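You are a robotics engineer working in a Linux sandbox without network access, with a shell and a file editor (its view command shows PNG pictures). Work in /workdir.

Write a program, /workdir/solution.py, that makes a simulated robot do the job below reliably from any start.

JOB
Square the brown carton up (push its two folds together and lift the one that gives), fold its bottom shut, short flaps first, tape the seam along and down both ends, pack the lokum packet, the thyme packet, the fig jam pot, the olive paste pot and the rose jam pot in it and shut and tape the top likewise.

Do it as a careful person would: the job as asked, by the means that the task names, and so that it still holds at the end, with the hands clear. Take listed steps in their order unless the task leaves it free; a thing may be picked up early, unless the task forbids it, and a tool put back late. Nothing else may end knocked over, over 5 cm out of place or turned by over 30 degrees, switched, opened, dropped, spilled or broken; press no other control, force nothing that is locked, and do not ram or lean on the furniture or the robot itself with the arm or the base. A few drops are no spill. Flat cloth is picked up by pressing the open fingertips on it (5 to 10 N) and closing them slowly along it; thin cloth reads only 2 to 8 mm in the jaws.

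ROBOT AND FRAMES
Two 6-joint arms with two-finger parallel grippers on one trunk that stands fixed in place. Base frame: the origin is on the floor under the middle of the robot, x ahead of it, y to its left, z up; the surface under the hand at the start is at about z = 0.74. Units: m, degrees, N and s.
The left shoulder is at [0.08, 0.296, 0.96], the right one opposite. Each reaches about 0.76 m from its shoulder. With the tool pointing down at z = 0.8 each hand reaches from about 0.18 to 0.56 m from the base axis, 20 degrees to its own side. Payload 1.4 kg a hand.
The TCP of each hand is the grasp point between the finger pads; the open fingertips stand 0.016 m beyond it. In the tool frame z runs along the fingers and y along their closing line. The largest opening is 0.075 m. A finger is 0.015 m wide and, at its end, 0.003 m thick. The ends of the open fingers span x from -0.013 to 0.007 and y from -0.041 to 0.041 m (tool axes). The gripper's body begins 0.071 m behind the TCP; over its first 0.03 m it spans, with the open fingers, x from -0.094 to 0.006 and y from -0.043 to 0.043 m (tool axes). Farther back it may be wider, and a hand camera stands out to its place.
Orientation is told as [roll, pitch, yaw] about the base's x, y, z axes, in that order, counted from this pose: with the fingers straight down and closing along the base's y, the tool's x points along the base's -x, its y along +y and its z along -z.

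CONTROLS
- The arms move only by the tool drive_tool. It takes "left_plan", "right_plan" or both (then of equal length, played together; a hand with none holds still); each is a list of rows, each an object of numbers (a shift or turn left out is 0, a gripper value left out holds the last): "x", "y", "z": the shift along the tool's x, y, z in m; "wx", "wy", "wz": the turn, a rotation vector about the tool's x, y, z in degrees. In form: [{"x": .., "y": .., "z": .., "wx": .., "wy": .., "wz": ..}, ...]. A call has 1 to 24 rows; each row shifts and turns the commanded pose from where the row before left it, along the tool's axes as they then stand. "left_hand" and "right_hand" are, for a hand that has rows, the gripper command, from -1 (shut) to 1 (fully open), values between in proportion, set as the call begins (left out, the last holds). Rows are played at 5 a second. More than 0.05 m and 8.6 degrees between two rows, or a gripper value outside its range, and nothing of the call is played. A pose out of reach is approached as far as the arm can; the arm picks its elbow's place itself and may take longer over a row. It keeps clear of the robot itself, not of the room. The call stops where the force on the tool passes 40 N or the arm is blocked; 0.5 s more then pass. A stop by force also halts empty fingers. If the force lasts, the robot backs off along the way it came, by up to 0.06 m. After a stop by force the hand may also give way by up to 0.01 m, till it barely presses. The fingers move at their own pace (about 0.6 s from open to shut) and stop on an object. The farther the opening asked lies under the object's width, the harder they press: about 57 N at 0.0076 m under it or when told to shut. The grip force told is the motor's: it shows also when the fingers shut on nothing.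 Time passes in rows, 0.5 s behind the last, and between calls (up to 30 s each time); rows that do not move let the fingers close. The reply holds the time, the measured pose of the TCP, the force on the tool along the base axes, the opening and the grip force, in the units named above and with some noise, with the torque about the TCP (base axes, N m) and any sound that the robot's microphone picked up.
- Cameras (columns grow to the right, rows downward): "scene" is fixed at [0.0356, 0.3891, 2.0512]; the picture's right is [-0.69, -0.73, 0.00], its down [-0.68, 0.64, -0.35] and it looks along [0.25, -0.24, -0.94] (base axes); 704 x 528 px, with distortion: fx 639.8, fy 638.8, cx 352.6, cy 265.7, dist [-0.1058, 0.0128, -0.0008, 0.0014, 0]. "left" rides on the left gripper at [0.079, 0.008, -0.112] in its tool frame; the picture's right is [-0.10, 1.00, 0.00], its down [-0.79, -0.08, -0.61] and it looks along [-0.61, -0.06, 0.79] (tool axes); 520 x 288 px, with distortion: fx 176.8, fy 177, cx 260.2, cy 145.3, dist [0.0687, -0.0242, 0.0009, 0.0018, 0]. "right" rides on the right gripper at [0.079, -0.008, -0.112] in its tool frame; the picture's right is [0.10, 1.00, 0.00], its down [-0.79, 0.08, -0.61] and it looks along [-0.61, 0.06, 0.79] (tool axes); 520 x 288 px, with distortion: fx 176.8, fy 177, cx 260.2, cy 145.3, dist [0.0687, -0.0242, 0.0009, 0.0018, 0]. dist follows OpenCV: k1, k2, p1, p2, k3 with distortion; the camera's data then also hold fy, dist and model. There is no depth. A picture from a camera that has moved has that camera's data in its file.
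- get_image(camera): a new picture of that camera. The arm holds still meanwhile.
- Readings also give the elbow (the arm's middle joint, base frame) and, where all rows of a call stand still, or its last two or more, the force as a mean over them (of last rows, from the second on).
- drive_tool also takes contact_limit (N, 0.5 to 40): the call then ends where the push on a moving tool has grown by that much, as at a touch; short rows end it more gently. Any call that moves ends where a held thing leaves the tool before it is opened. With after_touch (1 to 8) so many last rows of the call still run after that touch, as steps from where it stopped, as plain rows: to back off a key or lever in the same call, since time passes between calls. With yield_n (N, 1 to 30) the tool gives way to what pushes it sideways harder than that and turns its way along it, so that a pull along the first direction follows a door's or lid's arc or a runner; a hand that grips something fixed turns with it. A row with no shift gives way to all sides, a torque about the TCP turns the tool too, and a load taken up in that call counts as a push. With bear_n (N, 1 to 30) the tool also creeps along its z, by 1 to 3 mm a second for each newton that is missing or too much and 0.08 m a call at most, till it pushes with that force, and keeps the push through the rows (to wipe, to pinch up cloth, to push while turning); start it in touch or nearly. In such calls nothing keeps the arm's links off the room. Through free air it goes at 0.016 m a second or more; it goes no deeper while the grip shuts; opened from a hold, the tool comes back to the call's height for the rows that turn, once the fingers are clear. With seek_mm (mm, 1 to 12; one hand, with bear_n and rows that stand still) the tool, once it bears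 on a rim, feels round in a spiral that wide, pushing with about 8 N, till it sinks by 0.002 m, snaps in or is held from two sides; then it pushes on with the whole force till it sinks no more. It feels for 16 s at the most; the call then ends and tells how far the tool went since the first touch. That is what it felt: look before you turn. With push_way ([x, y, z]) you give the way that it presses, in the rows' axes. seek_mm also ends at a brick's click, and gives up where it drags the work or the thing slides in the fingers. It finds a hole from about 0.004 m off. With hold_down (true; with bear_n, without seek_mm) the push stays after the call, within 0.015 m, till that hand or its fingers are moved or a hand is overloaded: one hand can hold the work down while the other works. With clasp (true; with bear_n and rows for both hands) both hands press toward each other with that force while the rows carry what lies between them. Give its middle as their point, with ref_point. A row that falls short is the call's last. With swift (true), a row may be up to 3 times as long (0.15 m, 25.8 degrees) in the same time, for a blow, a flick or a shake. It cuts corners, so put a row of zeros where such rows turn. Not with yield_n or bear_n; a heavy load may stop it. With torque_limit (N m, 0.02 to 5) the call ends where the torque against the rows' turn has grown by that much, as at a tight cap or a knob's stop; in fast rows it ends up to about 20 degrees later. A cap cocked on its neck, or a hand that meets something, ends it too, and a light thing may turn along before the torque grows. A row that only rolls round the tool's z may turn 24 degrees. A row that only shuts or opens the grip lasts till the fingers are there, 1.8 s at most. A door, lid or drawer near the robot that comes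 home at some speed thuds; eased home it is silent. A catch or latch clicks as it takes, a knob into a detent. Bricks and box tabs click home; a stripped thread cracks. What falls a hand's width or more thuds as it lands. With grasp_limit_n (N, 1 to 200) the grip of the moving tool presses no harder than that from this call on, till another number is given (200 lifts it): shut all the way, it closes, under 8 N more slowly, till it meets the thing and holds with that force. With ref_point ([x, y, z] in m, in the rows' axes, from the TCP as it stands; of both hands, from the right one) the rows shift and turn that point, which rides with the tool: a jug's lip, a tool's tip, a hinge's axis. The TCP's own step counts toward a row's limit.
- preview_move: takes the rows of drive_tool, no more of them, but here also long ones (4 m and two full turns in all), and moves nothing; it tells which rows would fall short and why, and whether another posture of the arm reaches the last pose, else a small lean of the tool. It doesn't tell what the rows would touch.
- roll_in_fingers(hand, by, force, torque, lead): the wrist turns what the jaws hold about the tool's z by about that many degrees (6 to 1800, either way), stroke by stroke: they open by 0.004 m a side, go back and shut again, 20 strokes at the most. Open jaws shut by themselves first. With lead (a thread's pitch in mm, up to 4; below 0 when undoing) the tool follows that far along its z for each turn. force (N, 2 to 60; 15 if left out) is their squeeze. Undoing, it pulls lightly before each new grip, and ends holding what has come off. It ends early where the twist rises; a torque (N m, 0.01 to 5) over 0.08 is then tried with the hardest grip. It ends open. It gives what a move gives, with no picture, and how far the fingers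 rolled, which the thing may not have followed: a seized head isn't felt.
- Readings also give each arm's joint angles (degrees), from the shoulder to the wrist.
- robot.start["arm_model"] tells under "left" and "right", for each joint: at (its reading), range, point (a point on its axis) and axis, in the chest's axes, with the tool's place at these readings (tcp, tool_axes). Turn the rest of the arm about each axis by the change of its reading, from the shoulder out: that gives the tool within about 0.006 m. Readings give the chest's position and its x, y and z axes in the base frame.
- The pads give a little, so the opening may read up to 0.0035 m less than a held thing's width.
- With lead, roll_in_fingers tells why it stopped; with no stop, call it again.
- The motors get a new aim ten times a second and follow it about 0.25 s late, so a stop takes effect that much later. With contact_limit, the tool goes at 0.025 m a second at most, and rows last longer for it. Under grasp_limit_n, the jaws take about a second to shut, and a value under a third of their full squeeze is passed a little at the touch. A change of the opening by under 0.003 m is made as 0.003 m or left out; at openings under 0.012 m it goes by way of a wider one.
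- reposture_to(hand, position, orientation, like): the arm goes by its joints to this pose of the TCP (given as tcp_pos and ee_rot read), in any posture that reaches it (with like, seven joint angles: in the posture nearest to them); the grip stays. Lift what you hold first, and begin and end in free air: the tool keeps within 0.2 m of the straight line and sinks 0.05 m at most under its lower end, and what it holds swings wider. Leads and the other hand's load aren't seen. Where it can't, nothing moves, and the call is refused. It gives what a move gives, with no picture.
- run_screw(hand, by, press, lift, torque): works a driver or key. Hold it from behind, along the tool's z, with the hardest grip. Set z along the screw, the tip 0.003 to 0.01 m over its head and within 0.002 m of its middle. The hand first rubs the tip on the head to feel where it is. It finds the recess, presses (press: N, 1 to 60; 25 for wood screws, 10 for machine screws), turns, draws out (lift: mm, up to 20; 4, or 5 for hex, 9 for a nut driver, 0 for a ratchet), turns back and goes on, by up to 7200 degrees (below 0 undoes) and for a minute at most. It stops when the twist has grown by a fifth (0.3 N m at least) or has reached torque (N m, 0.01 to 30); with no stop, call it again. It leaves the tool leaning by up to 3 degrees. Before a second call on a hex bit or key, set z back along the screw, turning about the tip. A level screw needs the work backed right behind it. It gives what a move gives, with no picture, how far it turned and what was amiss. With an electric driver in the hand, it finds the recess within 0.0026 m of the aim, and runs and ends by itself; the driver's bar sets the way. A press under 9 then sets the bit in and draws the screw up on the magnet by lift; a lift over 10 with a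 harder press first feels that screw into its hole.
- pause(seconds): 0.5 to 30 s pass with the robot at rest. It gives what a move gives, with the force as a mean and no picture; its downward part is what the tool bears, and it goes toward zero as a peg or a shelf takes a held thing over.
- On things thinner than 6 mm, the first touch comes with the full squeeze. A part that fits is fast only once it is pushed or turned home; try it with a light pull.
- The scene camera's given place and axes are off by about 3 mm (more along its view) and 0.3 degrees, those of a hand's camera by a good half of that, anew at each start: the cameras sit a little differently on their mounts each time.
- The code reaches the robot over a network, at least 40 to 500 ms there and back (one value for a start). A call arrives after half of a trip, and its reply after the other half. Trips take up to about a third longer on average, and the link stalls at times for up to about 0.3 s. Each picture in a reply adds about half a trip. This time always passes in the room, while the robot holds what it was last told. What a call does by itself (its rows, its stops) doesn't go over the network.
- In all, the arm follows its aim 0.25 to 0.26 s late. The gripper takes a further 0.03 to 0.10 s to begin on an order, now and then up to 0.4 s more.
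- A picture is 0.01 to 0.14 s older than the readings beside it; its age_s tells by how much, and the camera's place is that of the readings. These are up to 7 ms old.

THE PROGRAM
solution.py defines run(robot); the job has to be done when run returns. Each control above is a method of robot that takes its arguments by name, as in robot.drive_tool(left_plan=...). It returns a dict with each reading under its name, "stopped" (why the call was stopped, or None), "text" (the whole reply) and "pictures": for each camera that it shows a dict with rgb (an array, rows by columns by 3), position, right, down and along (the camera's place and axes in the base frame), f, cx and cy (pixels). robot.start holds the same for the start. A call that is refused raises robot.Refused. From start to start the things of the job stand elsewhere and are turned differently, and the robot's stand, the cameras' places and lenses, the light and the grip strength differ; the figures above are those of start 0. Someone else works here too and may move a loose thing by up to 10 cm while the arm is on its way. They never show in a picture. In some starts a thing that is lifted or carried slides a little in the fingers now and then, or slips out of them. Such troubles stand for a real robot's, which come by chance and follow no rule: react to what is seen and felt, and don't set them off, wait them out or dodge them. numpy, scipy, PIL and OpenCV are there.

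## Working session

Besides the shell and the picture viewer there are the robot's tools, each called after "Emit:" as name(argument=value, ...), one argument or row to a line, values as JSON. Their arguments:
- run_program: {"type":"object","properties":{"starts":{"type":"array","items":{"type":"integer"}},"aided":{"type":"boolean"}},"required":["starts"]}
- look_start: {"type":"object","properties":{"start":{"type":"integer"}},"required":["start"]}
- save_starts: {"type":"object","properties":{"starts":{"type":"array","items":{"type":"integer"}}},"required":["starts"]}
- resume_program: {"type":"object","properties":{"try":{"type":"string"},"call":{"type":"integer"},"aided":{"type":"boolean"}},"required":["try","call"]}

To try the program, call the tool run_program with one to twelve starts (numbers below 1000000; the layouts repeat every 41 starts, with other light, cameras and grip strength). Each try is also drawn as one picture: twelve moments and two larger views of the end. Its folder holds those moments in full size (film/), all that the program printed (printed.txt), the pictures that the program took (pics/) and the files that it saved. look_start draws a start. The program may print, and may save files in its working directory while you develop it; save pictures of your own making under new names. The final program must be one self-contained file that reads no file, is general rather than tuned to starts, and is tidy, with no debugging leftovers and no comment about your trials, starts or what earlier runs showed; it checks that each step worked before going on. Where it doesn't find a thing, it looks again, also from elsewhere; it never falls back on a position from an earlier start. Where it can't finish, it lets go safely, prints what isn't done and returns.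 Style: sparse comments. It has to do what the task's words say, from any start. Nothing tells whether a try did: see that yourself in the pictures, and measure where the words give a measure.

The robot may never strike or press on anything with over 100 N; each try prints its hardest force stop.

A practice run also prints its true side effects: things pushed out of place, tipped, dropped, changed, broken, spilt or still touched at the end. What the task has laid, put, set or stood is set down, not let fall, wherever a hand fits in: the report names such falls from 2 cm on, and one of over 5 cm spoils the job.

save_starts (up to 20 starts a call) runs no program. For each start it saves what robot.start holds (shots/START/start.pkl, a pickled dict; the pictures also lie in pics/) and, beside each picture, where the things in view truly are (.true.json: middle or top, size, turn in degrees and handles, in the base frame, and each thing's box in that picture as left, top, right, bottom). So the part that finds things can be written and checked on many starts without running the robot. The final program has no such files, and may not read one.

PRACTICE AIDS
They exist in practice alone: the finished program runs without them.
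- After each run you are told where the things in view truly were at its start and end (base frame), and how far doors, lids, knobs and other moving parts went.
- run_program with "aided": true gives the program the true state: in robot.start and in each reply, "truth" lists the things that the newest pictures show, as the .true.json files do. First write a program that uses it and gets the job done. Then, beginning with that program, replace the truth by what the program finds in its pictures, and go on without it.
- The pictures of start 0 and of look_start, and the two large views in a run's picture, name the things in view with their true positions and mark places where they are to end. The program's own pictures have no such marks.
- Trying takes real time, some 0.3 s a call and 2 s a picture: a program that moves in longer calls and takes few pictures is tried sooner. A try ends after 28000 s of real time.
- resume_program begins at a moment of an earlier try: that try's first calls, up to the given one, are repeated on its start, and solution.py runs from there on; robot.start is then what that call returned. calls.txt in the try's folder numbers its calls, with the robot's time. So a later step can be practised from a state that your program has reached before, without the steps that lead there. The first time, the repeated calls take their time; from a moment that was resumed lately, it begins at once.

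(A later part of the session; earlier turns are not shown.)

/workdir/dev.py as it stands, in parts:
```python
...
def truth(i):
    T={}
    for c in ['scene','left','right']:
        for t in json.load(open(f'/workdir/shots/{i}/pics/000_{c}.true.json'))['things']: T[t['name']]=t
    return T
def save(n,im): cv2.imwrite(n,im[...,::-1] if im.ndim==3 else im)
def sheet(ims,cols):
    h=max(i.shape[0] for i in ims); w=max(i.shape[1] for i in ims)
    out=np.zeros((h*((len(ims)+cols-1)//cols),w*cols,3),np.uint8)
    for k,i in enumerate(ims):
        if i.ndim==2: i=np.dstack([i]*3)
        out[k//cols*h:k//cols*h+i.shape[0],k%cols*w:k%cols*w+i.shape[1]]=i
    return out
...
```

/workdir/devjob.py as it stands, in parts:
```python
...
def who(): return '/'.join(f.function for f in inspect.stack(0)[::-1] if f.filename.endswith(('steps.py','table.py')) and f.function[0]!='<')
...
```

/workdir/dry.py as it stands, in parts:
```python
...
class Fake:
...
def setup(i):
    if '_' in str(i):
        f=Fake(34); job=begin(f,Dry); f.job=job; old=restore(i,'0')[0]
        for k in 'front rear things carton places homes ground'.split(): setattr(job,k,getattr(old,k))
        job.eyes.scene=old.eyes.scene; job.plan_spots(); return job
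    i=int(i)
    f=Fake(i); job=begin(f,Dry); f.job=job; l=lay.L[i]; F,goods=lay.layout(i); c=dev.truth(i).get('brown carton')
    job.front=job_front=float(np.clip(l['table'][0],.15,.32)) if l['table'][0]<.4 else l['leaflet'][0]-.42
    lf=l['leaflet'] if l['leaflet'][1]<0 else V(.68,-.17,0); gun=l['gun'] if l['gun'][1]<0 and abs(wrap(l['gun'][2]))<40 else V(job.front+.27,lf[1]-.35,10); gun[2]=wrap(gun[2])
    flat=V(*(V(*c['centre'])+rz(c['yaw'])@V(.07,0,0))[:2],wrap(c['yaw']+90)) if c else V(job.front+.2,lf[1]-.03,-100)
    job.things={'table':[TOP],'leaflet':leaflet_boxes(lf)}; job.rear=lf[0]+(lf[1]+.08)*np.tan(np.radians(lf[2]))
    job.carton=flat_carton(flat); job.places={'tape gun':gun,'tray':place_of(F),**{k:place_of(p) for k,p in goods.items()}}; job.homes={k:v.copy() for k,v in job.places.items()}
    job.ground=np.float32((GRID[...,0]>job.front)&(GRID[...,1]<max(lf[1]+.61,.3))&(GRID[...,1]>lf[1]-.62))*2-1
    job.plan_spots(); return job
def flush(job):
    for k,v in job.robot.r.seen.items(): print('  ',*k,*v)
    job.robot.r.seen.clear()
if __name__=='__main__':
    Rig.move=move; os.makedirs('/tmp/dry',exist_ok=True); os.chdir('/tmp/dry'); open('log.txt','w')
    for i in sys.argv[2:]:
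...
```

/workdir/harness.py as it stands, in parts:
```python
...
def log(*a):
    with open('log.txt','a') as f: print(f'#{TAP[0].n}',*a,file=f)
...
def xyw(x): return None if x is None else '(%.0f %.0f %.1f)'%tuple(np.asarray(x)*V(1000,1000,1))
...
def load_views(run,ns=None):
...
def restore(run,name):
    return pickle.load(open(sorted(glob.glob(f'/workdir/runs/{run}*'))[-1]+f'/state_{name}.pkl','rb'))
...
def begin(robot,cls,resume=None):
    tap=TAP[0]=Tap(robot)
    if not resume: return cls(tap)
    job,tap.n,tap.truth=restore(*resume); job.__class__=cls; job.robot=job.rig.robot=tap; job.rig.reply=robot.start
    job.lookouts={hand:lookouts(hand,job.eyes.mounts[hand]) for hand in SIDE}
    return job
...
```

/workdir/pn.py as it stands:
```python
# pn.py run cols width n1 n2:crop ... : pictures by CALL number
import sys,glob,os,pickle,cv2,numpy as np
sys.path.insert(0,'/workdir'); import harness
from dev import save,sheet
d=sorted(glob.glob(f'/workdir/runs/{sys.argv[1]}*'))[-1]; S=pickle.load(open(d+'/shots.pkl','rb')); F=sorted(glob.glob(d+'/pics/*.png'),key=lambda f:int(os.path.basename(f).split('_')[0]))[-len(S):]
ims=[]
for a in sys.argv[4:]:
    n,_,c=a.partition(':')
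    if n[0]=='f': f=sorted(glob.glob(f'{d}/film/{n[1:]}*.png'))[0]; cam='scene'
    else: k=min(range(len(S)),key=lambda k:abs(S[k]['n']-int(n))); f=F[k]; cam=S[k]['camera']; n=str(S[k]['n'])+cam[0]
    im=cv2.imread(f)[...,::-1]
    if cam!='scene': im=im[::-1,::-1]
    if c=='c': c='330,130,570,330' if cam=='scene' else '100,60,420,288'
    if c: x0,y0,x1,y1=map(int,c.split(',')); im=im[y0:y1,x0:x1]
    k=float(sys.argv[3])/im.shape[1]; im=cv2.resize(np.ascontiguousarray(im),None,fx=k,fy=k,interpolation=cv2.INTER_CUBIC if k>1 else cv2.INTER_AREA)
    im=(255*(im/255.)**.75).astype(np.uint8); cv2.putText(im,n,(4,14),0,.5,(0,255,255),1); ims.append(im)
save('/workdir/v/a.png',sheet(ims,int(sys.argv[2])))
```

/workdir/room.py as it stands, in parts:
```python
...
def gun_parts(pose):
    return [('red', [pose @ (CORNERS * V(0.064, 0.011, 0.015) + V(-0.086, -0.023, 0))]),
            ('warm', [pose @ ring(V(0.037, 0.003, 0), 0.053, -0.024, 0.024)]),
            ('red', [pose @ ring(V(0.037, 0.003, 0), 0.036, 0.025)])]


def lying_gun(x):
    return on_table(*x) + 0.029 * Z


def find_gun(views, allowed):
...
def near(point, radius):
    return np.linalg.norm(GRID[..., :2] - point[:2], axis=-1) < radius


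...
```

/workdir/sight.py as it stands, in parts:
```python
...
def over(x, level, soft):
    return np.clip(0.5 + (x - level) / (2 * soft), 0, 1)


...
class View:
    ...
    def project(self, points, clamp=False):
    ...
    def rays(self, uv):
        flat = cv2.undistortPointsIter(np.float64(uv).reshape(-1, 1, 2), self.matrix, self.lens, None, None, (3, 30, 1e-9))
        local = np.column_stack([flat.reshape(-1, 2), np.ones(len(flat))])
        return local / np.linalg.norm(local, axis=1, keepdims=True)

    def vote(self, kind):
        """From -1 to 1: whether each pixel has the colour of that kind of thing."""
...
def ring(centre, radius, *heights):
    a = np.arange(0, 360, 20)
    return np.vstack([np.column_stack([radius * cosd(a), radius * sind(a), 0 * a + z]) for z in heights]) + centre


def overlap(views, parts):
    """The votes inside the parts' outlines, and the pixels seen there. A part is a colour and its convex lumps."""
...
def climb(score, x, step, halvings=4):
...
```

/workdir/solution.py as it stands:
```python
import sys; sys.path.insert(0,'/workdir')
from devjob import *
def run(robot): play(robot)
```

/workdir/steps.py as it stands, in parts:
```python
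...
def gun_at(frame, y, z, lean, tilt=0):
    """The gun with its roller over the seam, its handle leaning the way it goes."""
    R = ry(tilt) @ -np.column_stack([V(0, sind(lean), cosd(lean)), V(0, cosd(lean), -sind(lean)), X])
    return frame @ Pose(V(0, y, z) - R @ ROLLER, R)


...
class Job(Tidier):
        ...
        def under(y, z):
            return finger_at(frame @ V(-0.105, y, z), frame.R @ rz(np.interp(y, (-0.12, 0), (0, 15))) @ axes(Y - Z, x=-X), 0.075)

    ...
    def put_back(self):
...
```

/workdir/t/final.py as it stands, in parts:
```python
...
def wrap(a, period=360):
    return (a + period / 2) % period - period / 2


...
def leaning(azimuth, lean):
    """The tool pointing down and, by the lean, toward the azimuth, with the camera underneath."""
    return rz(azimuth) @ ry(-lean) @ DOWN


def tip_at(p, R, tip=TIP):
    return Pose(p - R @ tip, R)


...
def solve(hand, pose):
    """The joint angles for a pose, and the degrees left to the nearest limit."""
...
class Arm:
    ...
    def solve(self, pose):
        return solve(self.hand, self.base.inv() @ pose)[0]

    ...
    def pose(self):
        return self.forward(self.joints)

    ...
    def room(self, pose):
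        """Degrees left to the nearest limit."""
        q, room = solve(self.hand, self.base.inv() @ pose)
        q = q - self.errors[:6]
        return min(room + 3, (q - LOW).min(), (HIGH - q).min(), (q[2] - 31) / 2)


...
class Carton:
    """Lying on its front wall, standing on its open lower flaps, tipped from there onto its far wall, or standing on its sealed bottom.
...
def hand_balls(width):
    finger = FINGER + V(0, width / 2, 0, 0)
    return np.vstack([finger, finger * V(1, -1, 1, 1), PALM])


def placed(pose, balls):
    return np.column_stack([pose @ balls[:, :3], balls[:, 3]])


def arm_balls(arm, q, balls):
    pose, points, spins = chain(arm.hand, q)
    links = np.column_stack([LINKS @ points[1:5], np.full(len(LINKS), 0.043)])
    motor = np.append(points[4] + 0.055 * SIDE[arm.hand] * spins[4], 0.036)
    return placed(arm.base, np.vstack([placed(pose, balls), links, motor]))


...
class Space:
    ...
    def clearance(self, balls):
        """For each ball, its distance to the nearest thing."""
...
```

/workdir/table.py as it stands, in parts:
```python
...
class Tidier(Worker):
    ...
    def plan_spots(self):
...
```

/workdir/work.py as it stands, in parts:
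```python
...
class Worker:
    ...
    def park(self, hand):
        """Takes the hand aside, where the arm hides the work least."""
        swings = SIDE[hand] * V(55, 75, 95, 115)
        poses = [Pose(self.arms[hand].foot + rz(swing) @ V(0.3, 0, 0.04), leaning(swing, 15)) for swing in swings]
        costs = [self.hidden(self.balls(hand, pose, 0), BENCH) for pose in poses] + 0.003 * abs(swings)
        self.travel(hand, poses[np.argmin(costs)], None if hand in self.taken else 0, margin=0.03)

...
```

View /workdir/v/a.png

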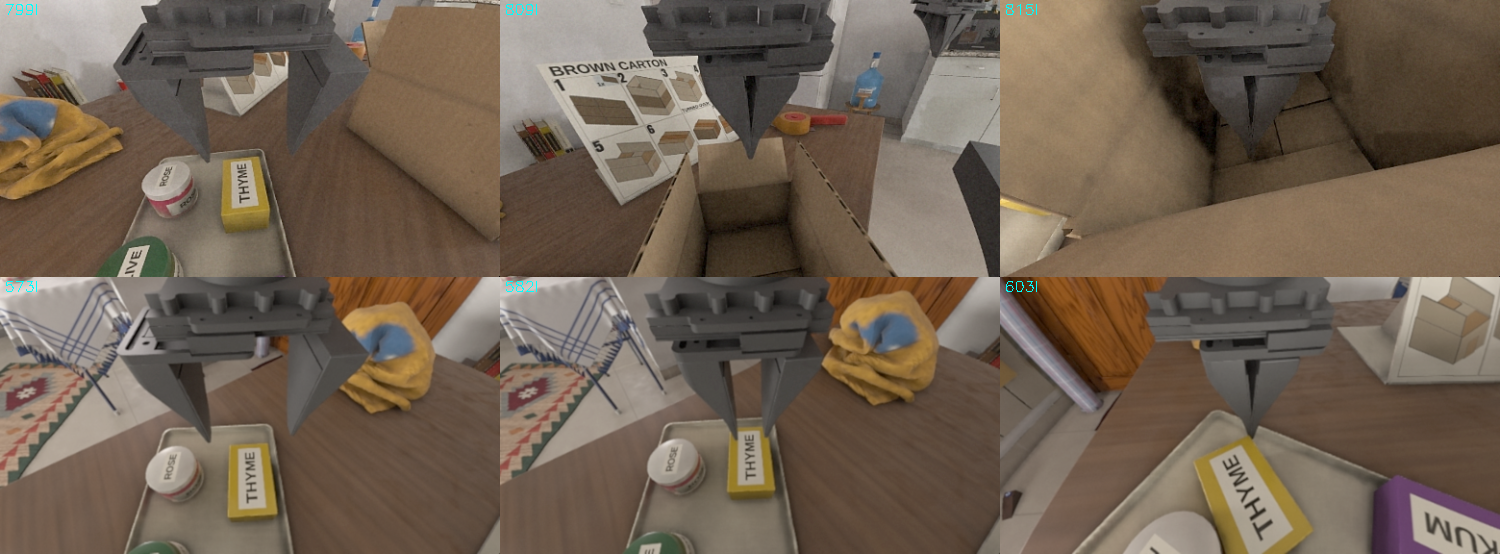

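```bash
cd /workdir && sh() { awk -v a=$2 -v b=$3 '{n=substr($1,2)+0} n>=a && n<=b' runs/$1/log.txt | grep -v -e swp -e ' roll ' | sed 's/np.float64//g; s/  */ /g; s/, /,/g; s/; the commanded.*//' | cut -c1-120; }; sh 075_start14 904 1090; sh 075_start14 60 80; sh 075_start0 1114 1170; sh 075_start6 1259 1310; grep -n -A8 '^GOODS' room.py
```

```text
#904 note tape {'top': (1.0),'near': (1.0),'far': (1.0)}
#904 == 10 t=1617 cpu=89 real=2323 rss=651
#907 loc tape (479 -604 23.0) err (4 5 0.6) 
#923 loc tape (595 -638 -14.0) err (9 5 -0.5) 
#927 see drag s(418 -79 44.9) 92 90,90,90,90 err [4,0] [-0. 1.] 
#939 see drag s(415 -209 35.6) 92 90,90,90,90 err [6,-1] [-0. 3.] 
#942 see drag s(415 -209 35.6) 92 90,90,90,90 err [5,1] [-0. 1.] 
#954 see drag s(420 -228 33.9) 92 90,90,90,90 err [5,0] [-0. 1.] 
#958 loc tray (508 219 161.0) err (5 -2 0.8) 
#964 STOP stopped in row 3 (left hand): the held thing left the tool
#968 loc tray (505 198 152.0) err (3 -3 1.3) 
#971 loc tray (505 198 152.0) err (3 -2 1.5) 
#976 STOP stopped in row 3 (left hand): the held thing left the tool
#980 loc tray (506 158 139.0) err (4 -3 0.5) 
#983 loc tray (506 158 139.0) err (5 -1 1.0) 
#993 loc tray (506 158 139.0) err (4 -1 1.1) 
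#996 loc tray (506 158 139.0) err (4 -1 1.1) 
#1003 STOP stopped in row 2 (left hand): the held thing left the tool
#1007 loc tray (518 95 117.0) err (5 1 0.4) 
#1010 RETRY the tray does not get to its place put_back:597/slide_tray:167/slide:134 s(420 -228 33.9) 92 90,90,90,90 []
#1022 recovered s(427 -230 34.0) 92 90,90,90,90 true s(420 -228 33.9) 92 90,90,90,90
#1026 see drag s(420 -228 33.9) 92 90,90,90,90 err [5,1] [-0. 1.] 
#1038 see drag s(427 -254 33.1) 92 90,90,90,90 err [4,0] [-0. 1.] 
#1042 loc tray (518 95 117.0) err (5 1 0.5) 
#1051 loc tray (517 95 117.0) err (4 1 0.6) 
#1054 loc tray (517 95 117.0) err (4 0 0.8) 
#1058 STOP stopped in row 1 (left hand): the held thing left the tool
#1062 loc tray (516 94 116.0) err (4 0 -0.1) 
#1065 loc tray (516 94 116.0) err (4 1 0.1) 
#1084 loc tray (532 3 90.0) err (4 2 -0.2) 
#1086 == 11 t=1880 cpu=102 real=2630 rss=652
#60 loc tray (530 5 88.0) err (6 -2 1.2) 
#60 loc lokum (568 -61 88.0) err (6 1 1.0) 
#60 loc thyme (571 59 88.0) err (5 -0 2.0) 
#60 loc fig j (489 -89 88.0) err (4 1 0.0) 
#60 loc olive (491 -9 88.0) err (3 1 0.0) 
#60 loc rose (494 71 88.0) err (6 -1 0.0) 
#60 front 318 rear 754 flat (545 -363 8.2) l(536 -362 7.9) 2
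#60 == 0 t=127 cpu=20 real=144 rss=486
#63 loc tray (530 5 88.0) err (5 1 0.5) 
#79 loc tray (508 219 161.0) err (5 1 -0.3) 
#79 == 1 t=159 cpu=23 real=186 rss=527
#1114 note tape {'top': (1.0),'near': (1.0),'far': (1.0)}
#1114 == 10 t=1868 cpu=123 real=2807 rss=657
#1117 loc tape (394 -544 21.0) err (1 3 0.0) 
#1138 loc tape (424 -457 19.0) err (-1 2 0.5) 
#1142 loc tray (429 303 56.0) err (2 1 0.4) 
#1162 loc tray (422 307 67.0) err (2 1 0.1) 
#1163 == 11 t=1930 cpu=126 real=2877 rss=657
#1259 note tape {'top': (1.0),'near': (1.0),'far': (1.0)}
#1259 == 10 t=2389 cpu=114 real=3781 rss=638
#1263 loc tape (459 -556 28.0) err (-8 4 0.8) 
#1284 loc tape (431 -558 -12.0) err (-20 12 0.9) BAD 
#1288 loc tray (532 241 -38.0) err (-5 -1 0.7) 
#1306 loc tray (534 235 -121.0) err (-4 1 0.5) 
#1307 == 11 t=2465 cpu=117 real=3862 rss=639
7:GOODS = {
8-    'lokum packet': ('purple', V(0.04, 0.023, 0.015), False),
9-    'thyme packet': ('yellow', V(0.035, 0.022, 0.017), False),
10-    'fig jam pot': ('amber', V(0.023, 0.023, 0.0215), True),
11-    'olive paste pot': ('green', V(0.023, 0.023, 0.0215), True),
12-    'rose jam pot': ('white', V(0.023, 0.023, 0.0215), True),
13-}
14-# Half the length, half the width, and the height.
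15-BULK = {'tray': V(0.135, 0.075, 0.012), 'tape gun': V(0.154, 0.065, 0.058),
```

```bash
cd /workdir && cat > t/r3.py <<'E'
import sys; sys.path.insert(0,'/workdir')
from dry import *
import dry
Rig.move=dry.move; os.makedirs('/tmp/dry',exist_ok=True); os.chdir('/tmp/dry')
_ap=Worker.approach
def ap(s,hand,options,*a,**k):
    r=_ap(s,hand,options,*a,**k); print('  ',who().split('/')[-2],hand,r); return r
Worker.approach=ap
for run in sys.argv[1:]:
    f=Fake(34); job=begin(f,Dry); f.job=job; old=restore(run,'10')[0]
    for k in 'front rear things carton places homes ground'.split(): setattr(job,k,getattr(old,k))
    job.eyes.scene=old.eyes.scene; job.plan_spots()
    for h in SIDE: job.park(h)
    job.put_back(); flush(job)
E
OMP_NUM_THREADS=1 python t/r3.py 075_start14 075_start0 075_start6; python pn.py 075_start6 2 700 267 268 1283 1284
```

```text
   slide_gun right (-0.11, 25, -1)
   put_back right (np.float64(0.017520096185589435), np.float64(0.017833850667976745), 270, 0)
   slide_tray left (90, 0, np.float64(-0.05500000000000001), 1)
   slide_gun right (-0.05, 10, -1)
   slide_tray left (0, 0, np.float64(0.0), -1)
   slide_gun right (-0.05, 10, -1)
   slide_tray left (0, -15, np.float64(0.049999999999999996), -1)
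```

View /workdir/v/a.png

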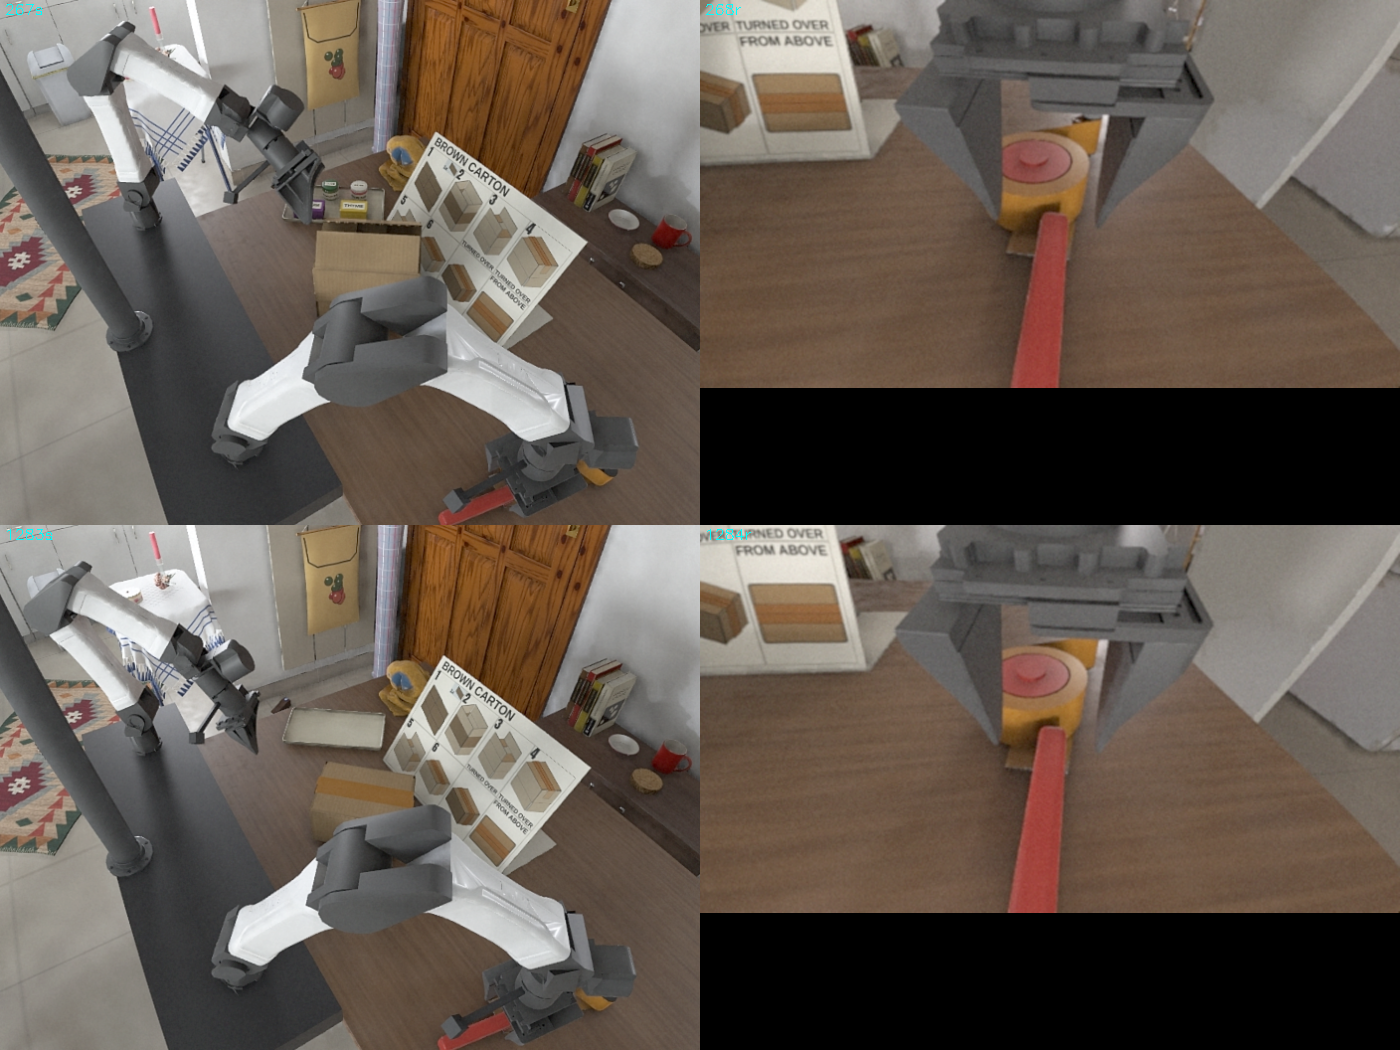

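```bash
cd /workdir && sed -n 14,156p room.py
```

```text
# Half the length, half the width, and the height.
BULK = {'tray': V(0.135, 0.075, 0.012), 'tape gun': V(0.154, 0.065, 0.058),
        **{name: half * V(0.88, 0.88, 2) + 0.004 * Z if is_round else half * V(1, 1, 2) + 0.004 * Z for name, (_, half, is_round) in GOODS.items()}}


def find_front(views):
    """The table's front edge."""
    votes = chart(views, 'wood', 0)[:, abs(GRID[0, :, 1] + 0.3) < 0.35]
    return GRID[np.cumsum(np.percentile(votes, 70, axis=1))[:80].argmin(), 0, 0]


def leaflet_face(x):
    return [(on_table(*x) @ Pose(R=ry(-61)) @ Pose((0.152, 0, 0)), V(0.152, 0.212, 0.001))]


def leaflet_boxes(x):
    return [(leaflet_face(x)[0][0], V(0.156, 0.216, 0.005)), (on_table(*x) @ Pose((0.13, 0, 0)), V(0.08, 0.216, 0.09))]


def find_leaflet(views, front):
    def foot(u, v):
        return patch(u - 0.012, v, 0.012, 0.21) - 0.5 * patch(u + 0.012, v, 0.012, 0.21) - 0.5 * patch(u - 0.004, abs(v) - 0.23, 0.008, 0.016)

    x, score = search([(chart(views, 'pale', 0), foot)], range(-36, 37, 4), abs(GRID[..., 0] - front - 0.42) < 0.2)
    x = climb(lambda x: overlap(views, [('pale', Boxes(leaflet_face(x)).corners())])[0], x, (0.004, 0.008, 2), 1)[0]
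    return fit_edges(views, leaflet_face, x, V(0.01, 0.02, 3))[0] if score > 0.3 else None


def gun_parts(pose):
    return [('red', [pose @ (CORNERS * V(0.064, 0.011, 0.015) + V(-0.086, -0.023, 0))]),
            ('warm', [pose @ ring(V(0.037, 0.003, 0), 0.053, -0.024, 0.024)]),
            ('red', [pose @ ring(V(0.037, 0.003, 0), 0.036, 0.025)])]


def lying_gun(x):
    return on_table(*x) + 0.029 * Z


def find_gun(views, allowed):
    red, warm = chart(views, 'red', 0.045), chart(views, 'warm', 0.05)
    x, score = search([(red, lambda u, v: patch(u + 0.086, v + 0.023, 0.06, 0.011, 0.012) + 0.5 * spot(u - 0.037, v - 0.003, 0.036, 0.016)),
                       (warm, lambda u, v: spot(u - 0.037, v - 0.003, 0.053, 0.016))], range(-180, 180, 6), allowed)
    if score < 0.25:
        return None
    return climb(lambda x: overlap(views, gun_parts(lying_gun(x)))[0], x, (0.004, 0.004, 2))[0]


def good_part(name, pose):
    colour, half, is_round = GOODS[name]
    return [(colour, [pose @ (ring(V(0, 0, 0), half[0], half[2] - 0.01, half[2]) if is_round else CORNERS * half)])]


def standing_good(name, x, foot=0.004):
    return on_table(*x) + (foot + GOODS[name][1][2]) * Z


def find_good(views, name, allowed):
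    colour, half, is_round = GOODS[name]
    votes = chart(views, colour, 0.002 + 2 * half[2] if is_round else 1.5 * half[2])
    x, score = search([(votes, lambda u, v: spot(u, v, half[0], 0.012) if is_round else patch(u, v, *half[:2] + 0.004, 0.016))],
                      [0] if is_round else range(0, 180, 15), allowed)
    if score < 0.2:
        return None
    fits = [climb(lambda x: overlap(views, good_part(name, standing_good(name, x)))[0], x + V(0, 0, yaw), (0.004, 0.004, 8 * (not is_round)), 3)
            for yaw in ([0] if is_round else (0, 45, 90, 135))]
    return max(fits, key=lambda fit: fit[1])[0]


def near(point, radius):
    return np.linalg.norm(GRID[..., :2] - point[:2], axis=-1) < radius


def find_tray(views, allowed):
    x, score = search([(-chart(views, 'wood', 0.01), lambda u, v: patch(u, v, *TRAY[:2], 0.02))], range(0, 180, 4), allowed)
    if score < 0.4:
        return None
    return fit_edges(views, lambda x: [(on_table(*x) + 0.011 * Z, V(*TRAY[:2], 0.001))], x, V(0.01, 0.01, 4))[0]


def find_thing(views, name, allowed):
    return find_good(views, name, allowed) if name in GOODS else (find_tray if name == 'tray' else find_gun)(views, allowed)


def refine(views, carton, blurs=(0.005, 0.004, 0.003, 0.002, 0.0015, 0.001)):
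    spread = V(0.008, 0.008, 4, 3, *[6 if carton.stance in ('open', 'sealed') and abs(angle - 90) > 3 else 1e-3 for angle in carton.state[4:]])
    return Carton(carton.stance, fit_edges(views, lambda x: Carton(carton.stance, x).plates(), carton.state, spread, blurs)[0])


def silhouette(views, carton, grown=0):
    return V(*overlap(views, [('card', Boxes((pose, half + grown) for pose, half in carton.plates()).corners())]))


def likeness(views, carton, wall=None):
    """How well the carton explains the views, in pixels; with a wall, only its flap's edges count."""
    model, total = Boxes(carton.plates()), silhouette(views, carton)[0]
    for index, local, _, _, trust in filter(None, (edge_terms(view, model, 0.0015) for view in views)):
        counts = (index == 3 * WALLS.index(wall) + 1) & (local[:, 2] > -0.7) if wall else 0.5
        total += 80 * ((trust - 0.55) * counts).sum()
    return total


def fit_flaps(views, carton, walls):
    """Tries these flaps at all angles, on the carton as each view by itself shows it."""
    own = [refine([view], carton, (0.002, 0.0015, 0.001)) for view in views]
    for wall in walls:
        def worth(angle):
            return sum(likeness([view], one.but(**{wall: angle}), wall) for view, one in zip(views, own)) - 2 * abs(angle - carton.flaps[wall])

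        angle = max(np.arange(-6 if wall in ('front', 'back') else -48, 121, 4), key=worth)
        carton, own = carton.but(**{wall: angle}), [one.but(**{wall: angle}) for one in own]
    return refine(views, carton, (0.002, 0.0015, 0.001))


def fit_place(views, carton, loose):
    def outline(x):
        return 3 * np.linalg.norm((x - carton.state[:4]) * V(1000, 1000, 2, 2)) - silhouette(views, carton.but(x[:3], x[3]))[0]

    def from_start(x):
        simplex = x + np.vstack([0 * x, np.diag((0.02, 0.02, 8, -12 * ('angle' in loose)))])
        x = minimize(outline, x, method='Nelder-Mead', options={'initial_simplex': simplex, 'maxfev': 90, 'fatol': 15, 'xatol': 2}).x
        return refine(views, carton.but(x[:3], x[3]))

    found = [refine(views, carton), from_start(carton.state[:4])]
    if np.linalg.norm((found[1].place - carton.place) / V(0.012, 0.012, 5)) > 1:
        starts = [carton.state[:4] + V(x, y, yaw, 0) for x, y, yaw in product(*[np.linspace(-0.1, 0.1, 9)] * 2, (0, -20, 20))]
        found += map(from_start, sorted(starts, key=outline)[:4])
    return max(found, key=partial(likeness, views))


def find_carton(views, guesses, loose=()):
    """The guess that the views bear out best, fitted to them, or None. The angles named as loose may be far off."""
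    fits = []
    for guess in guesses:
        walls = [wall for wall in WALLS if wall in loose and guess.stance in ('open', 'sealed')]
        for start in (guess, guess.but(**dict.fromkeys(walls, 0)))[:1 + bool(walls)]:
            found = fit_place(views, start, loose)
            found = fit_flaps(views, found, walls) if walls else found
            fits.append((likeness(views, found) - 2 * abs(found.state - guess.state)[4:].sum(), found))
    found = max(fits, key=lambda fit: fit[0])[1]
    trusts = [trust for view in views if (terms := edge_terms(view, Boxes(found.plates()), 0.0015)) for trust in terms[4]]
    return found if len(trusts) > 60 and np.mean(trusts) > 0.47 and silhouette(views, found)[0] > 0 else None
```

```bash
cd /workdir && grep -n -A28 '^def overlap' sight.py; grep -n -A16 '^def climb' sight.py; cat > t/r4.py <<'E'
import sys; sys.path.insert(0,'/workdir')
from devjob import *
from dev import save,sheet
vs=load_views('075_start6',[267,268]); t=[v.truth['red tape gun'] for v in vs if 'red tape gun' in v.truth][0]; T=V(*t['centre'][:2],t['yaw'])
x=find_gun(vs,near(T,.14)); print(xyw(T),xyw(x)); ims=[]
for v in vs:
    print([round(overlap([v],gun_parts(lying_gun(T+(x-T)*k)))[0]) for k in (-.5,0,.5,1,1.5)])
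    m=v.project(lying_gun(T).p).astype(int); h,w=v.rgb.shape[:2]; x0,y0=np.clip(m-70,0,[w-140,h-140]); K=3
    for src in (v.rgb,np.uint8(np.stack([v.vote('red'),v.vote('warm'),v.free*2-1],-1)*127+127)):
        im=cv2.resize(src[y0:y0+140,x0:x0+140],None,fx=K,fy=K)
        for p,c in ((T,(0,255,0)),(x,(255,255,255))):
            for _,(P,) in gun_parts(lying_gun(p)): cv2.polylines(im,[cv2.convexHull(np.int32((v.project(P)-[x0,y0]+.5)*K))],True,c,1)
        ims.append(im)
save('/workdir/v/a.png',sheet(ims,4))
E
python t/r4.py
```

```text
208:def overlap(views, parts):
209-    """The votes inside the parts' outlines, and the pixels seen there. A part is a colour and its convex lumps."""
210-    votes = seen = 0
211-    for view, (kind, lumps) in product(views, parts):
212-        hulls = [uv for uv in view.project(np.array(lumps)) if (uv != -99).all()]
213-        if not hulls:
214-            continue
215-        low = np.int32(np.maximum(np.min(hulls, axis=(0, 1)), 0))
216-        high = np.int32(np.minimum(np.max(hulls, axis=(0, 1)) + 2, view.free.shape[::-1]))
217-        if (high > low).all():
218-            mask = np.zeros((high - low)[::-1], np.uint8)
219-            for uv in hulls:
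220-                cv2.fillConvexPoly(mask, cv2.convexHull(np.int32(16 * (uv - low))), 1, shift=4)
221-            window = np.s_[low[1]:high[1], low[0]:high[0]]
222-            votes += cv2.sumElems(view.vote(kind)[window] * mask)[0]
223-            seen += cv2.sumElems(view.free[window] * mask)[0]
224-    return votes, seen
225-
226-
227-def climb(score, x, step, halvings=4):
228-    x, step = np.array(x, float), np.array(step, float)
229-    best = score(x)
230-    for _ in range(halvings + 1):
231-        for _ in range(15):
232-            before = best
233-            for move in np.vstack([np.diag(step), -np.diag(step)]):
234-                while (new := score(x + move)) > best:
235-                    x, best = x + move, new
236-            if best == before:
227:def climb(score, x, step, halvings=4):
228-    x, step = np.array(x, float), np.array(step, float)
229-    best = score(x)
230-    for _ in range(halvings + 1):
231-        for _ in range(15):
232-            before = best
233-            for move in np.vstack([np.diag(step), -np.diag(step)]):
234-                while (new := score(x + move)) > best:
235-                    x, best = x + move, new
236-            if best == before:
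237-                break
238-        step = step / 2
239-    return x, best
240-
241-
242-CELL = 0.004
243-GRID = np.stack(np.meshgrid(np.arange(0.05, 1.05, CELL), np.arange(-0.95, 0.85, CELL), [0.0], indexing='ij'), -1)[:, :, 0]
(432 -558 -12.0) (410 -548 -11.0)
[546, 673, 828, 987, 971]
[2566, 3962, 5106, 5191, 3913]
```

View /workdir/v/a.png

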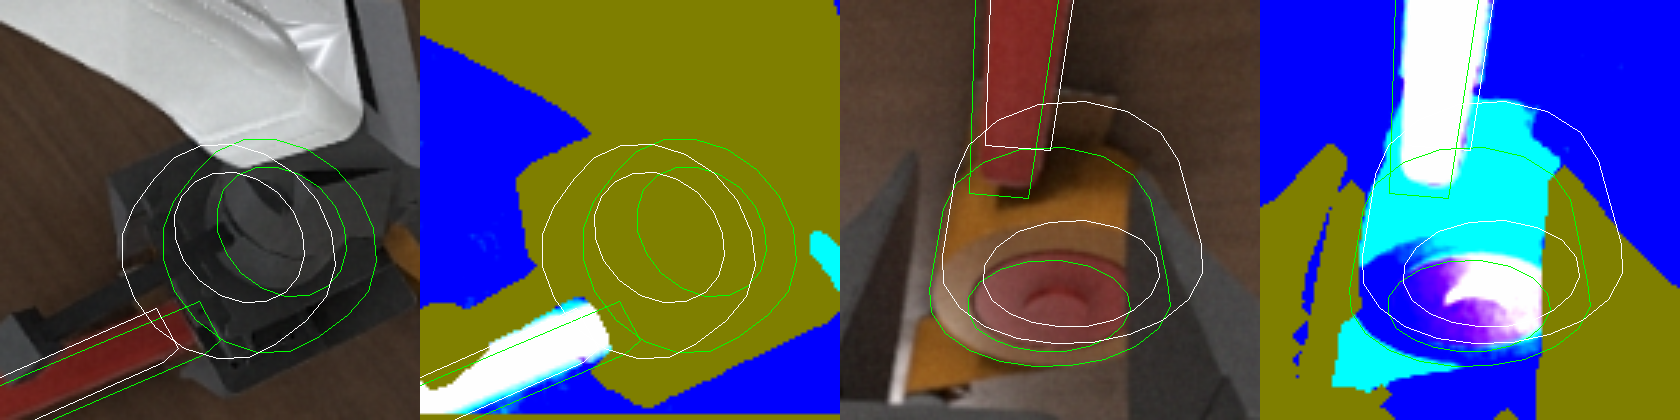

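```bash
cd /workdir && cat > t/r5.py <<'E'
import sys; sys.path.insert(0,'/workdir')
from devjob import *
import room, sight
COLOURS['pink']=lambda light,red,yellow: under(yellow,-.14,.06)*over(red,-.3,.1)
cases=[]
for d in sorted(glob.glob('runs/07[2-5]*')):
    if not os.path.exists(d+'/shots.pkl'): continue
    ns=[int(l.split()[0][1:]) for l in open(d+'/log.txt') if 'loc tape' in l and 'err' in l][1:]
    try: V_=load_views(d[5:],[k for n in ns for k in (n-1,n)])
    except Exception as e: continue
    for n in ns:
        vs=[v for v in V_ if v.n in (n-1,n)]; t=[v.truth['red tape gun'] for v in vs if 'red tape gun' in v.truth and 'centre' in v.truth['red tape gun']]
        if t and len(vs)==2: cases.append((d[5:]+':%d'%n,vs,V(*t[0]['centre'][:2],t[0]['yaw'])))
def variant(k,pose):
    h,w,hub=gun_parts(pose)
    if k==0: return [h,w,hub]
    P=[('pink',h[1]),('pink',hub[1])]
    if k==1: return P
    if k==2: return P+[w]
    if k==3: return P+P+P+[w]
    if k==4: return P+[('warm',[pose@ring(V(.037,.003,0),.053,0,.024)])]
res={}
for name,vs,T in cases:
    x0=find_gun(vs,near(T,.14))
    for k in range(5):
        x=climb(lambda x:overlap(vs,variant(k,lying_gun(x)))[0],x0,(.004,.004,2))[0]
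        res.setdefault(k,[]).append(np.r_[1000*(rz(-T[2])@(x-T))[:2],wrap(x[2]-T[2])])
print(len(cases))
for k,r in res.items():
    r=np.array(r); print(k,r.mean(0).round(1),r.std(0).round(1),abs(r).max(0).round(1))
E
OMP_NUM_THREADS=1 python t/r5.py
```

```text
84
0 [-0.2  4.5  0.2] [5.7 3.9 0.8] [23.8 13.5  3. ]
1 [0.7 4.3 0.2] [4.4 3.9 0.7] [ 9.2 13.8  2.2]
2 [0.  4.3 0.2] [5.3 3.9 0.8] [18.9 13.5  3. ]
3 [0.4 4.3 0.1] [4.7 3.9 0.7] [11.1 13.5  2.5]
4 [-0.1  4.3  0.2] [5.6 3.9 0.8] [21.  13.5  3. ]
```

```bash
cd /workdir && grep -h '==' runs/073_start7/log.txt | tr '\n' ';' | sed 's/cpu=[0-9]* //g'; echo; grep -h '==' runs/075_start14/log.txt | tr '\n' ';' | sed 's/cpu=[0-9]* //g; s/ rss=[0-9]*//g'; echo; cat eyes.py | sed -n 1,45p
```

```text
#383 == 6 t=627 real=836;#525 == 7 t=850 real=1127;#557 == 8 t=895 real=1212;#627 == 9 t=1021 real=1420;#706 == 10 t=1148 real=1693;#731 == 11 t=1184 real=1735;
#60 == 0 t=127 real=144;#79 == 1 t=159 real=186;#197 == 2 t=354 real=409;#253 == 3 t=468 real=592;#325 == 4 t=606 real=771;#522 == 5 t=955 real=1361;#581 == 6 t=1045 real=1496;#726 == 7 t=1291 real=1796;#751 == 8 t=1333 real=1862;#819 == 9 t=1470 real=2073;#904 == 10 t=1617 real=2323;#1086 == 11 t=1880 real=2630;
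from sight import *

# ---------------------------------------------------------------- the cameras, and finding the arms' errors

SCENE_SPREAD = V(0.3, 0.3, 0.3, 0.003, 0.003, 0.004)


def given_pose(picture):
    R = np.column_stack([picture['right'], picture['down'], picture['along']])
    return Pose(picture['position'], Rotation.from_matrix(R).as_matrix())


class Eyes:
    def __init__(self, rig):
        self.rig = rig
        pictures = rig.robot.start['pictures']
        self.mounts = {hand: arm.said.inv() @ given_pose(pictures[hand]) for hand, arm in rig.arms.items()}
        self.scene, self.scene_errors = given_pose(pictures['scene']), np.zeros(6)
        self.wood = {camera: V(4.1, 0.55, -0.02) for camera in pictures}

    def mount(self, hand):
        errors = self.rig.arms[hand].errors
        return self.mounts[hand] @ Pose(errors[14:], turn(errors[11:14]))

    def place(self, camera, joints):
        if camera == 'scene':
            return self.scene @ Pose(self.scene_errors[3:], turn(self.scene_errors[:3]))
        arm = self.rig.arms[camera]
        return arm.forward(joints + arm.errors[:6]) @ self.mount(camera)

    def view(self, camera, picture=None):
        picture = picture or self.rig.robot.get_image(camera=camera)['pictures'][camera]
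        arms = self.rig.arms
        joints = None if camera == 'scene' else arms[camera].joints - arms[camera].errors[:6]
        balls = np.vstack([arm_balls(arm, arm.joints, hand_balls(arm.width)) for arm in arms.values()])
        view = View(camera, picture, self.place(camera, joints), balls, self.wood)
        view.joints = joints
        return view

    def learn_wood(self, views):
        points = GRID[70:150:2, 100:350:2] + TABLE * Z
        for camera in self.wood:
            tone = np.vstack([lookup(view.tone, view.project(points)).reshape(-1, 3) for view in views if view.camera == camera])
            tone = tone[(abs(tone[:, 1] - 0.55) < 0.17) & (abs(tone[:, 2] + 0.02) < 0.06) & (tone[:, 0] > 3.3)]
            for width in (0.04, 0.03):
```

```bash
cd /workdir && sh() { awk -v a=$2 -v b=$3 '{n=substr($1,2)+0} n>=a && n<=b' runs/$1/log.txt | grep -v -e 'heard: rip' | sed 's/right hand out of reach, approached as far as the arm can: //; s/np.float64//g; s/  */ /g; s/, /,/g; s/; the commanded.*//' | cut -c1-110; }; sh 075_start0 1074 1095; echo; sh 075_start14 596 607; echo; sh 075_start6 1008 1042
```

```text
#1076 note gun end roller [0,80,114] off [-2,5,-3] s(418 -90 41.8) 92 90,90,90,90
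#1077 roll [86,114] [0,84,114] [-5,0] [ 1.5 -4.8] 1
#1078 roll [94,114] [2,94,114] [-5,0] [ 1.5 -4.8] 0
#1079 roll [102,114] [2,119,91] [-15,0] [ 1.5 -4.8] 0
#1080 roll [123,90] [3,126,74] [-15,9] [ 1.7 -1.9] 0
#1081 roll [118,84] [-4,114,80] [-15,11] [-2.5 -1.5] 1
#1082 roll [118,82] [-2,114,84] [-15,10] [-5.5 -0.6] 1
#1083 roll [114,72] [2,112,67] [-15,13] [-6. -2.5] 0
#1084 roll [114,60] [1,113,58] [-15,14] [-6. -2.5] 1
#1085 TXT heard: snap,rip
#1085 roll [114,48] [0,112,48] [-15,14] [-6. -2.5] 1
#1087 note gun down roller [0,112,48] off [-4,9,-3] s(418 -90 41.9) 92 90,90,90,90
#1088 TXT heard: snap,rip
#1088 roll [112,48] [3,113,55] [-15,10] [-4. 0.] 1
#1089 TXT row 2 (row 2: the arm would meet the other arm; short by 0.008 m and 3.0 degrees)
#1089 roll [112,48] [4,112,56] [-14,5] [-4. 0.] 0
#1091 TXT row 6 (row 6: the arm would meet the other arm; short by 0.012 m and 1.0 degrees)

#598 see shift s(389 -29 44.5) 93 -1,0,1,1 err [8,-1] [-0. 1.] 
#601 see splay s(389 -29 44.5) 93 -1,0,1,1 err [7,-2] [-0. 0.] 
#604 see splay s(389 -29 44.5) 93 -1,0,1,1 err [7,-2] [-0. -1.] 
#605 TXT row 2 (row 2: the arm would meet the other arm; short by 0.003 m and 0.0 degrees)
#606 swp -10 l[2,12,1][0,1,0] r[2,-13,12][0,-1,0] gap 55
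#607 swp -10 l[2,5,0][0,0,-1] r[3,-13,12][1,0,-3] gap 47

#1008 roll [20,115] [4,28,114] [-8,0] [ 1.5 -6. ] 1
#1009 roll [55,114] [2,57,114] [-10,0] [ 1.5 -6. ] 1
#1010 roll [80,114] [0,78,114] [-8,0] [ 1.5 -6. ] 1
#1017 note gun end roller [2,83,114] off [5,3,-3] s(430 -76 41.6) 92 90,90,90,90
#1018 roll [86,114] [1,85,114] [-8,0] [ 1.5 -4.8] 0
#1019 roll [94,114] [-1,94,114] [-8,0] [ 1.5 -4.8] 0
#1020 roll [102,114] [0,114,99] [-15,0] [ 1.5 -4.8] 0
#1021 roll [125,90] [1,126,76] [-15,9] [ 1.7 -1.8] 0
#1022 roll [120,84] [-6,113,80] [-15,11] [-2.5 -1.5] 1
#1023 roll [120,82] [-3,112,83] [-15,10] [-5.5 -0.6] 1
#1024 TXT row 1 (row 1: the arm would meet the other arm; short by 0.007 m and 2.0 degrees)
#1024 roll [112,72] [-3,112,83] [-15,4] [-5.8 -1.6] 0
#1025 roll [112,60] [3,112,50] [-15,10] [-6. -2.5] 1
#1026 TXT heard: snap,rip
#1026 roll [112,48] [0,112,40] [-15,14] [-6. -2.5] 1
#1028 note gun down roller [0,112,40] off [4,5,-3] s(430 -77 41.6) 92 90,90,90,90
#1029 TXT row 4 (row 4: the arm would meet the other arm; short by 0.008 m and 2.0 degrees)
#1029 roll [112,48] [0,112,43] [-15,15] [-4.7 -0.8] 0
#1030 TXT row 1 (row 1: the arm would meet the other arm; short by 0.016 m and 4.0 degrees)
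#1030 roll [112,48] [0,112,43] [-15,15] [-4.6 -0.7] 0
#1032 TXT row 3 (row 3: the arm would meet the other arm; short by 0.017 m and 2.0 degrees)
#1033 TXT the left upper arm leant on something,up to 6 N
#1038 TXT heard: snap
```

```bash
cd /workdir && cat t/q11.py; (while true; do echo $(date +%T) $(free -m | awk 'NR==2{print $3}') $(pgrep -fc python) >> /tmp/mem.log; sleep 60; done >/dev/null 2>&1 &) ; echo started
```

```text
import sys; sys.path.insert(0,'/workdir'); sys.path.insert(0,'/workdir/t')
from dry import *
import dry
def move(g,left=None,right=None,**k):
    job=g.robot.r.job; out=dry.move(g,left,right,**k)
    if 'run_tape' in who():
        B={h:job.balls(h,g.arms[h].aim.pose) for h in SIDE}; d=Space([(Pose((9,9,9)),V(0,0,0))],B['left']).clearance(B['right']); F=job.carton.frame.inv(); t=Space(TRUNK).clearance(B['right'])
        if min(d.min(),t.min())<.006: print('L' if left else 'R',mm(F@job.right.aim.pose@TAPING_GRIP.inv()@ROLLER),mm(F@job.left.aim.pose@TIP),'arms',mm(d.min()),d.argmin(),np.linalg.norm(B['left'][:,:3]-B['right'][d.argmin(),:3],axis=1).argmin(),'trunk',mm(t.min()),t.argmin())
    return out
Rig.move=move; os.chdir('/tmp/dry'); job=setup(sys.argv[1])
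for h in SIDE: job.park(h)
for st in ('open','sealed'):
    job.carton=Carton(st,[*job.tape_spots[st],90,45,90,53,90]); print(st,xyw(job.carton.place)); job.tape()
started
```

```bash
cd /workdir && cat > t/r7.py <<'E'
import sys; sys.path.insert(0,'/workdir'); sys.path.insert(0,'/workdir/t')
from dry import *
os.chdir('/tmp/dry'); job=setup('075_start0'); L,R=job.left,job.right
HB=hand_balls(.022); GB=placed(TAPING_GRIP.inv(),GUN_BALLS); TR=Space(TRUNK)
def gaps(A,B): 
    d=np.linalg.norm(A[:,None,:3]-B[:,:3],axis=2)-A[:,None,3]-B[:,3]; return d.min(),np.unravel_index(d.argmin(),d.shape)
def rate(st,place,hold,tilt,cut=33,show=False):
    c=Carton(st,[*place,90,90,90,90,90]); F=c.frame; top=c.rim+CARD; lv=top+.007
    az,lean,roll,y,x=hold; H=F@tip_at(V(x,y,top),leaning(az,lean)@rz(roll)); BL=arm_balls(L,L.solve(H),hand_balls(0)); out=[L.room(H)+2]
    for y,z,le,t in ((.09,0,65,0),(.122,-.03,66,tilt),(.112,-.042,63,tilt+2.5),(.112,-.066,59,tilt+4),(.112,-.066,cut,tilt+4),(.118,-.055,55,tilt)):
        P=gun_at(F,y,lv+z,le,t)@TAPING_GRIP; B=arm_balls(R,R.solve(P),HB); G=placed(P,GB)
        a,g,tr=gaps(B,BL),gaps(G,BL),TR.clearance(np.vstack([B,G])); out+=[1000*a[0]-4,1000*g[0],1000*tr.min()+7,R.room(P)+2]
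        if show: print('  ',le,'arms',mm(a[0]),*a[1],'gun',mm(g[0]),*g[1],'trunk',mm(tr.min()),tr.argmin(),'room',round(R.room(P)),round(L.room(H)))
    return min(out)
if __name__=='__main__':
    for st,p,t in (('sealed',(.418,-.09,41.8),4.4),('sealed',(.43,-.077,41.6),4),('sealed',(.418,-.078,45),4.4),('open',(.393,-.07,46.7),9.4),('open',(.42,-.08,55),4)):
        print(st,p); rate(st,p,(-150,52,0,-.025,0),t,show=True)
E
OMP_NUM_THREADS=1 python t/r7.py
```

```text
sealed (0.418, -0.09, 41.8)
   65 arms 39 11 21 gun 19 0 21 trunk 43 26 room 31 17
   66 arms 37 11 21 gun 22 0 20 trunk 16 18 room 29 17
   63 arms 37 11 21 gun 38 0 20 trunk 23 18 room 33 17
   59 arms 46 11 21 gun 51 0 21 trunk 20 18 room 36 17
   33 arms 20 11 24 gun 9 7 13 trunk 71 18 room 45 17
   55 arms 40 11 21 gun 29 0 21 trunk 21 18 room 35 17
sealed (0.43, -0.077, 41.6)
   65 arms 27 11 21 gun 10 0 21 trunk 50 18 room 32 16
   66 arms 27 11 21 gun 19 0 20 trunk 22 18 room 30 16
   63 arms 27 11 21 gun 35 0 21 trunk 29 12 room 34 16
   59 arms 37 15 21 gun 46 0 21 trunk 27 12 room 37 16
   33 arms 15 11 24 gun 5 0 23 trunk 80 18 room 48 16
   55 arms 30 11 21 gun 23 0 21 trunk 30 18 room 36 16
sealed (0.418, -0.078, 45)
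   65 arms 52 11 21 gun 31 0 21 trunk 38 27 room 33 21
   66 arms 44 11 20 gun 22 0 20 trunk 14 18 room 31 21
   63 arms 50 11 21 gun 36 0 20 trunk 20 18 room 34 21
   59 arms 58 11 21 gun 49 0 20 trunk 16 12 room 37 21
   33 arms 29 11 24 gun 9 7 13 trunk 69 18 room 45 21
   55 arms 52 11 21 gun 39 0 21 trunk 19 18 room 37 21
open (0.393, -0.07, 46.7)
   65 arms 53 11 21 gun 14 0 21 trunk 14 28 room 30 23
   66 arms 24 11 21 gun 0 0 20 trunk 9 27 room 31 23
   63 arms 21 11 21 gun 12 0 21 trunk 25 26 room 35 23
   59 arms 27 11 21 gun 21 0 21 trunk 35 26 room 38 23
   33 arms 5 11 24 gun -5 0 24 trunk 96 26 room 41 23
   55 arms 29 11 21 gun 4 0 21 trunk 33 26 room 37 23
open (0.42, -0.08, 55)
   65 arms 90 6 24 gun 46 12 13 trunk 28 28 room 33 22
   66 arms 82 11 21 gun 53 0 21 trunk 7 28 room 37 22
   63 arms 79 11 21 gun 50 0 21 trunk 24 28 room 39 22
   59 arms 81 11 21 gun 53 0 21 trunk 36 28 room 39 22
   33 arms 51 11 24 gun 10 7 13 trunk 112 27 room 44 22
   55 arms 89 11 21 gun 51 0 21 trunk 34 28 room 37 22
```

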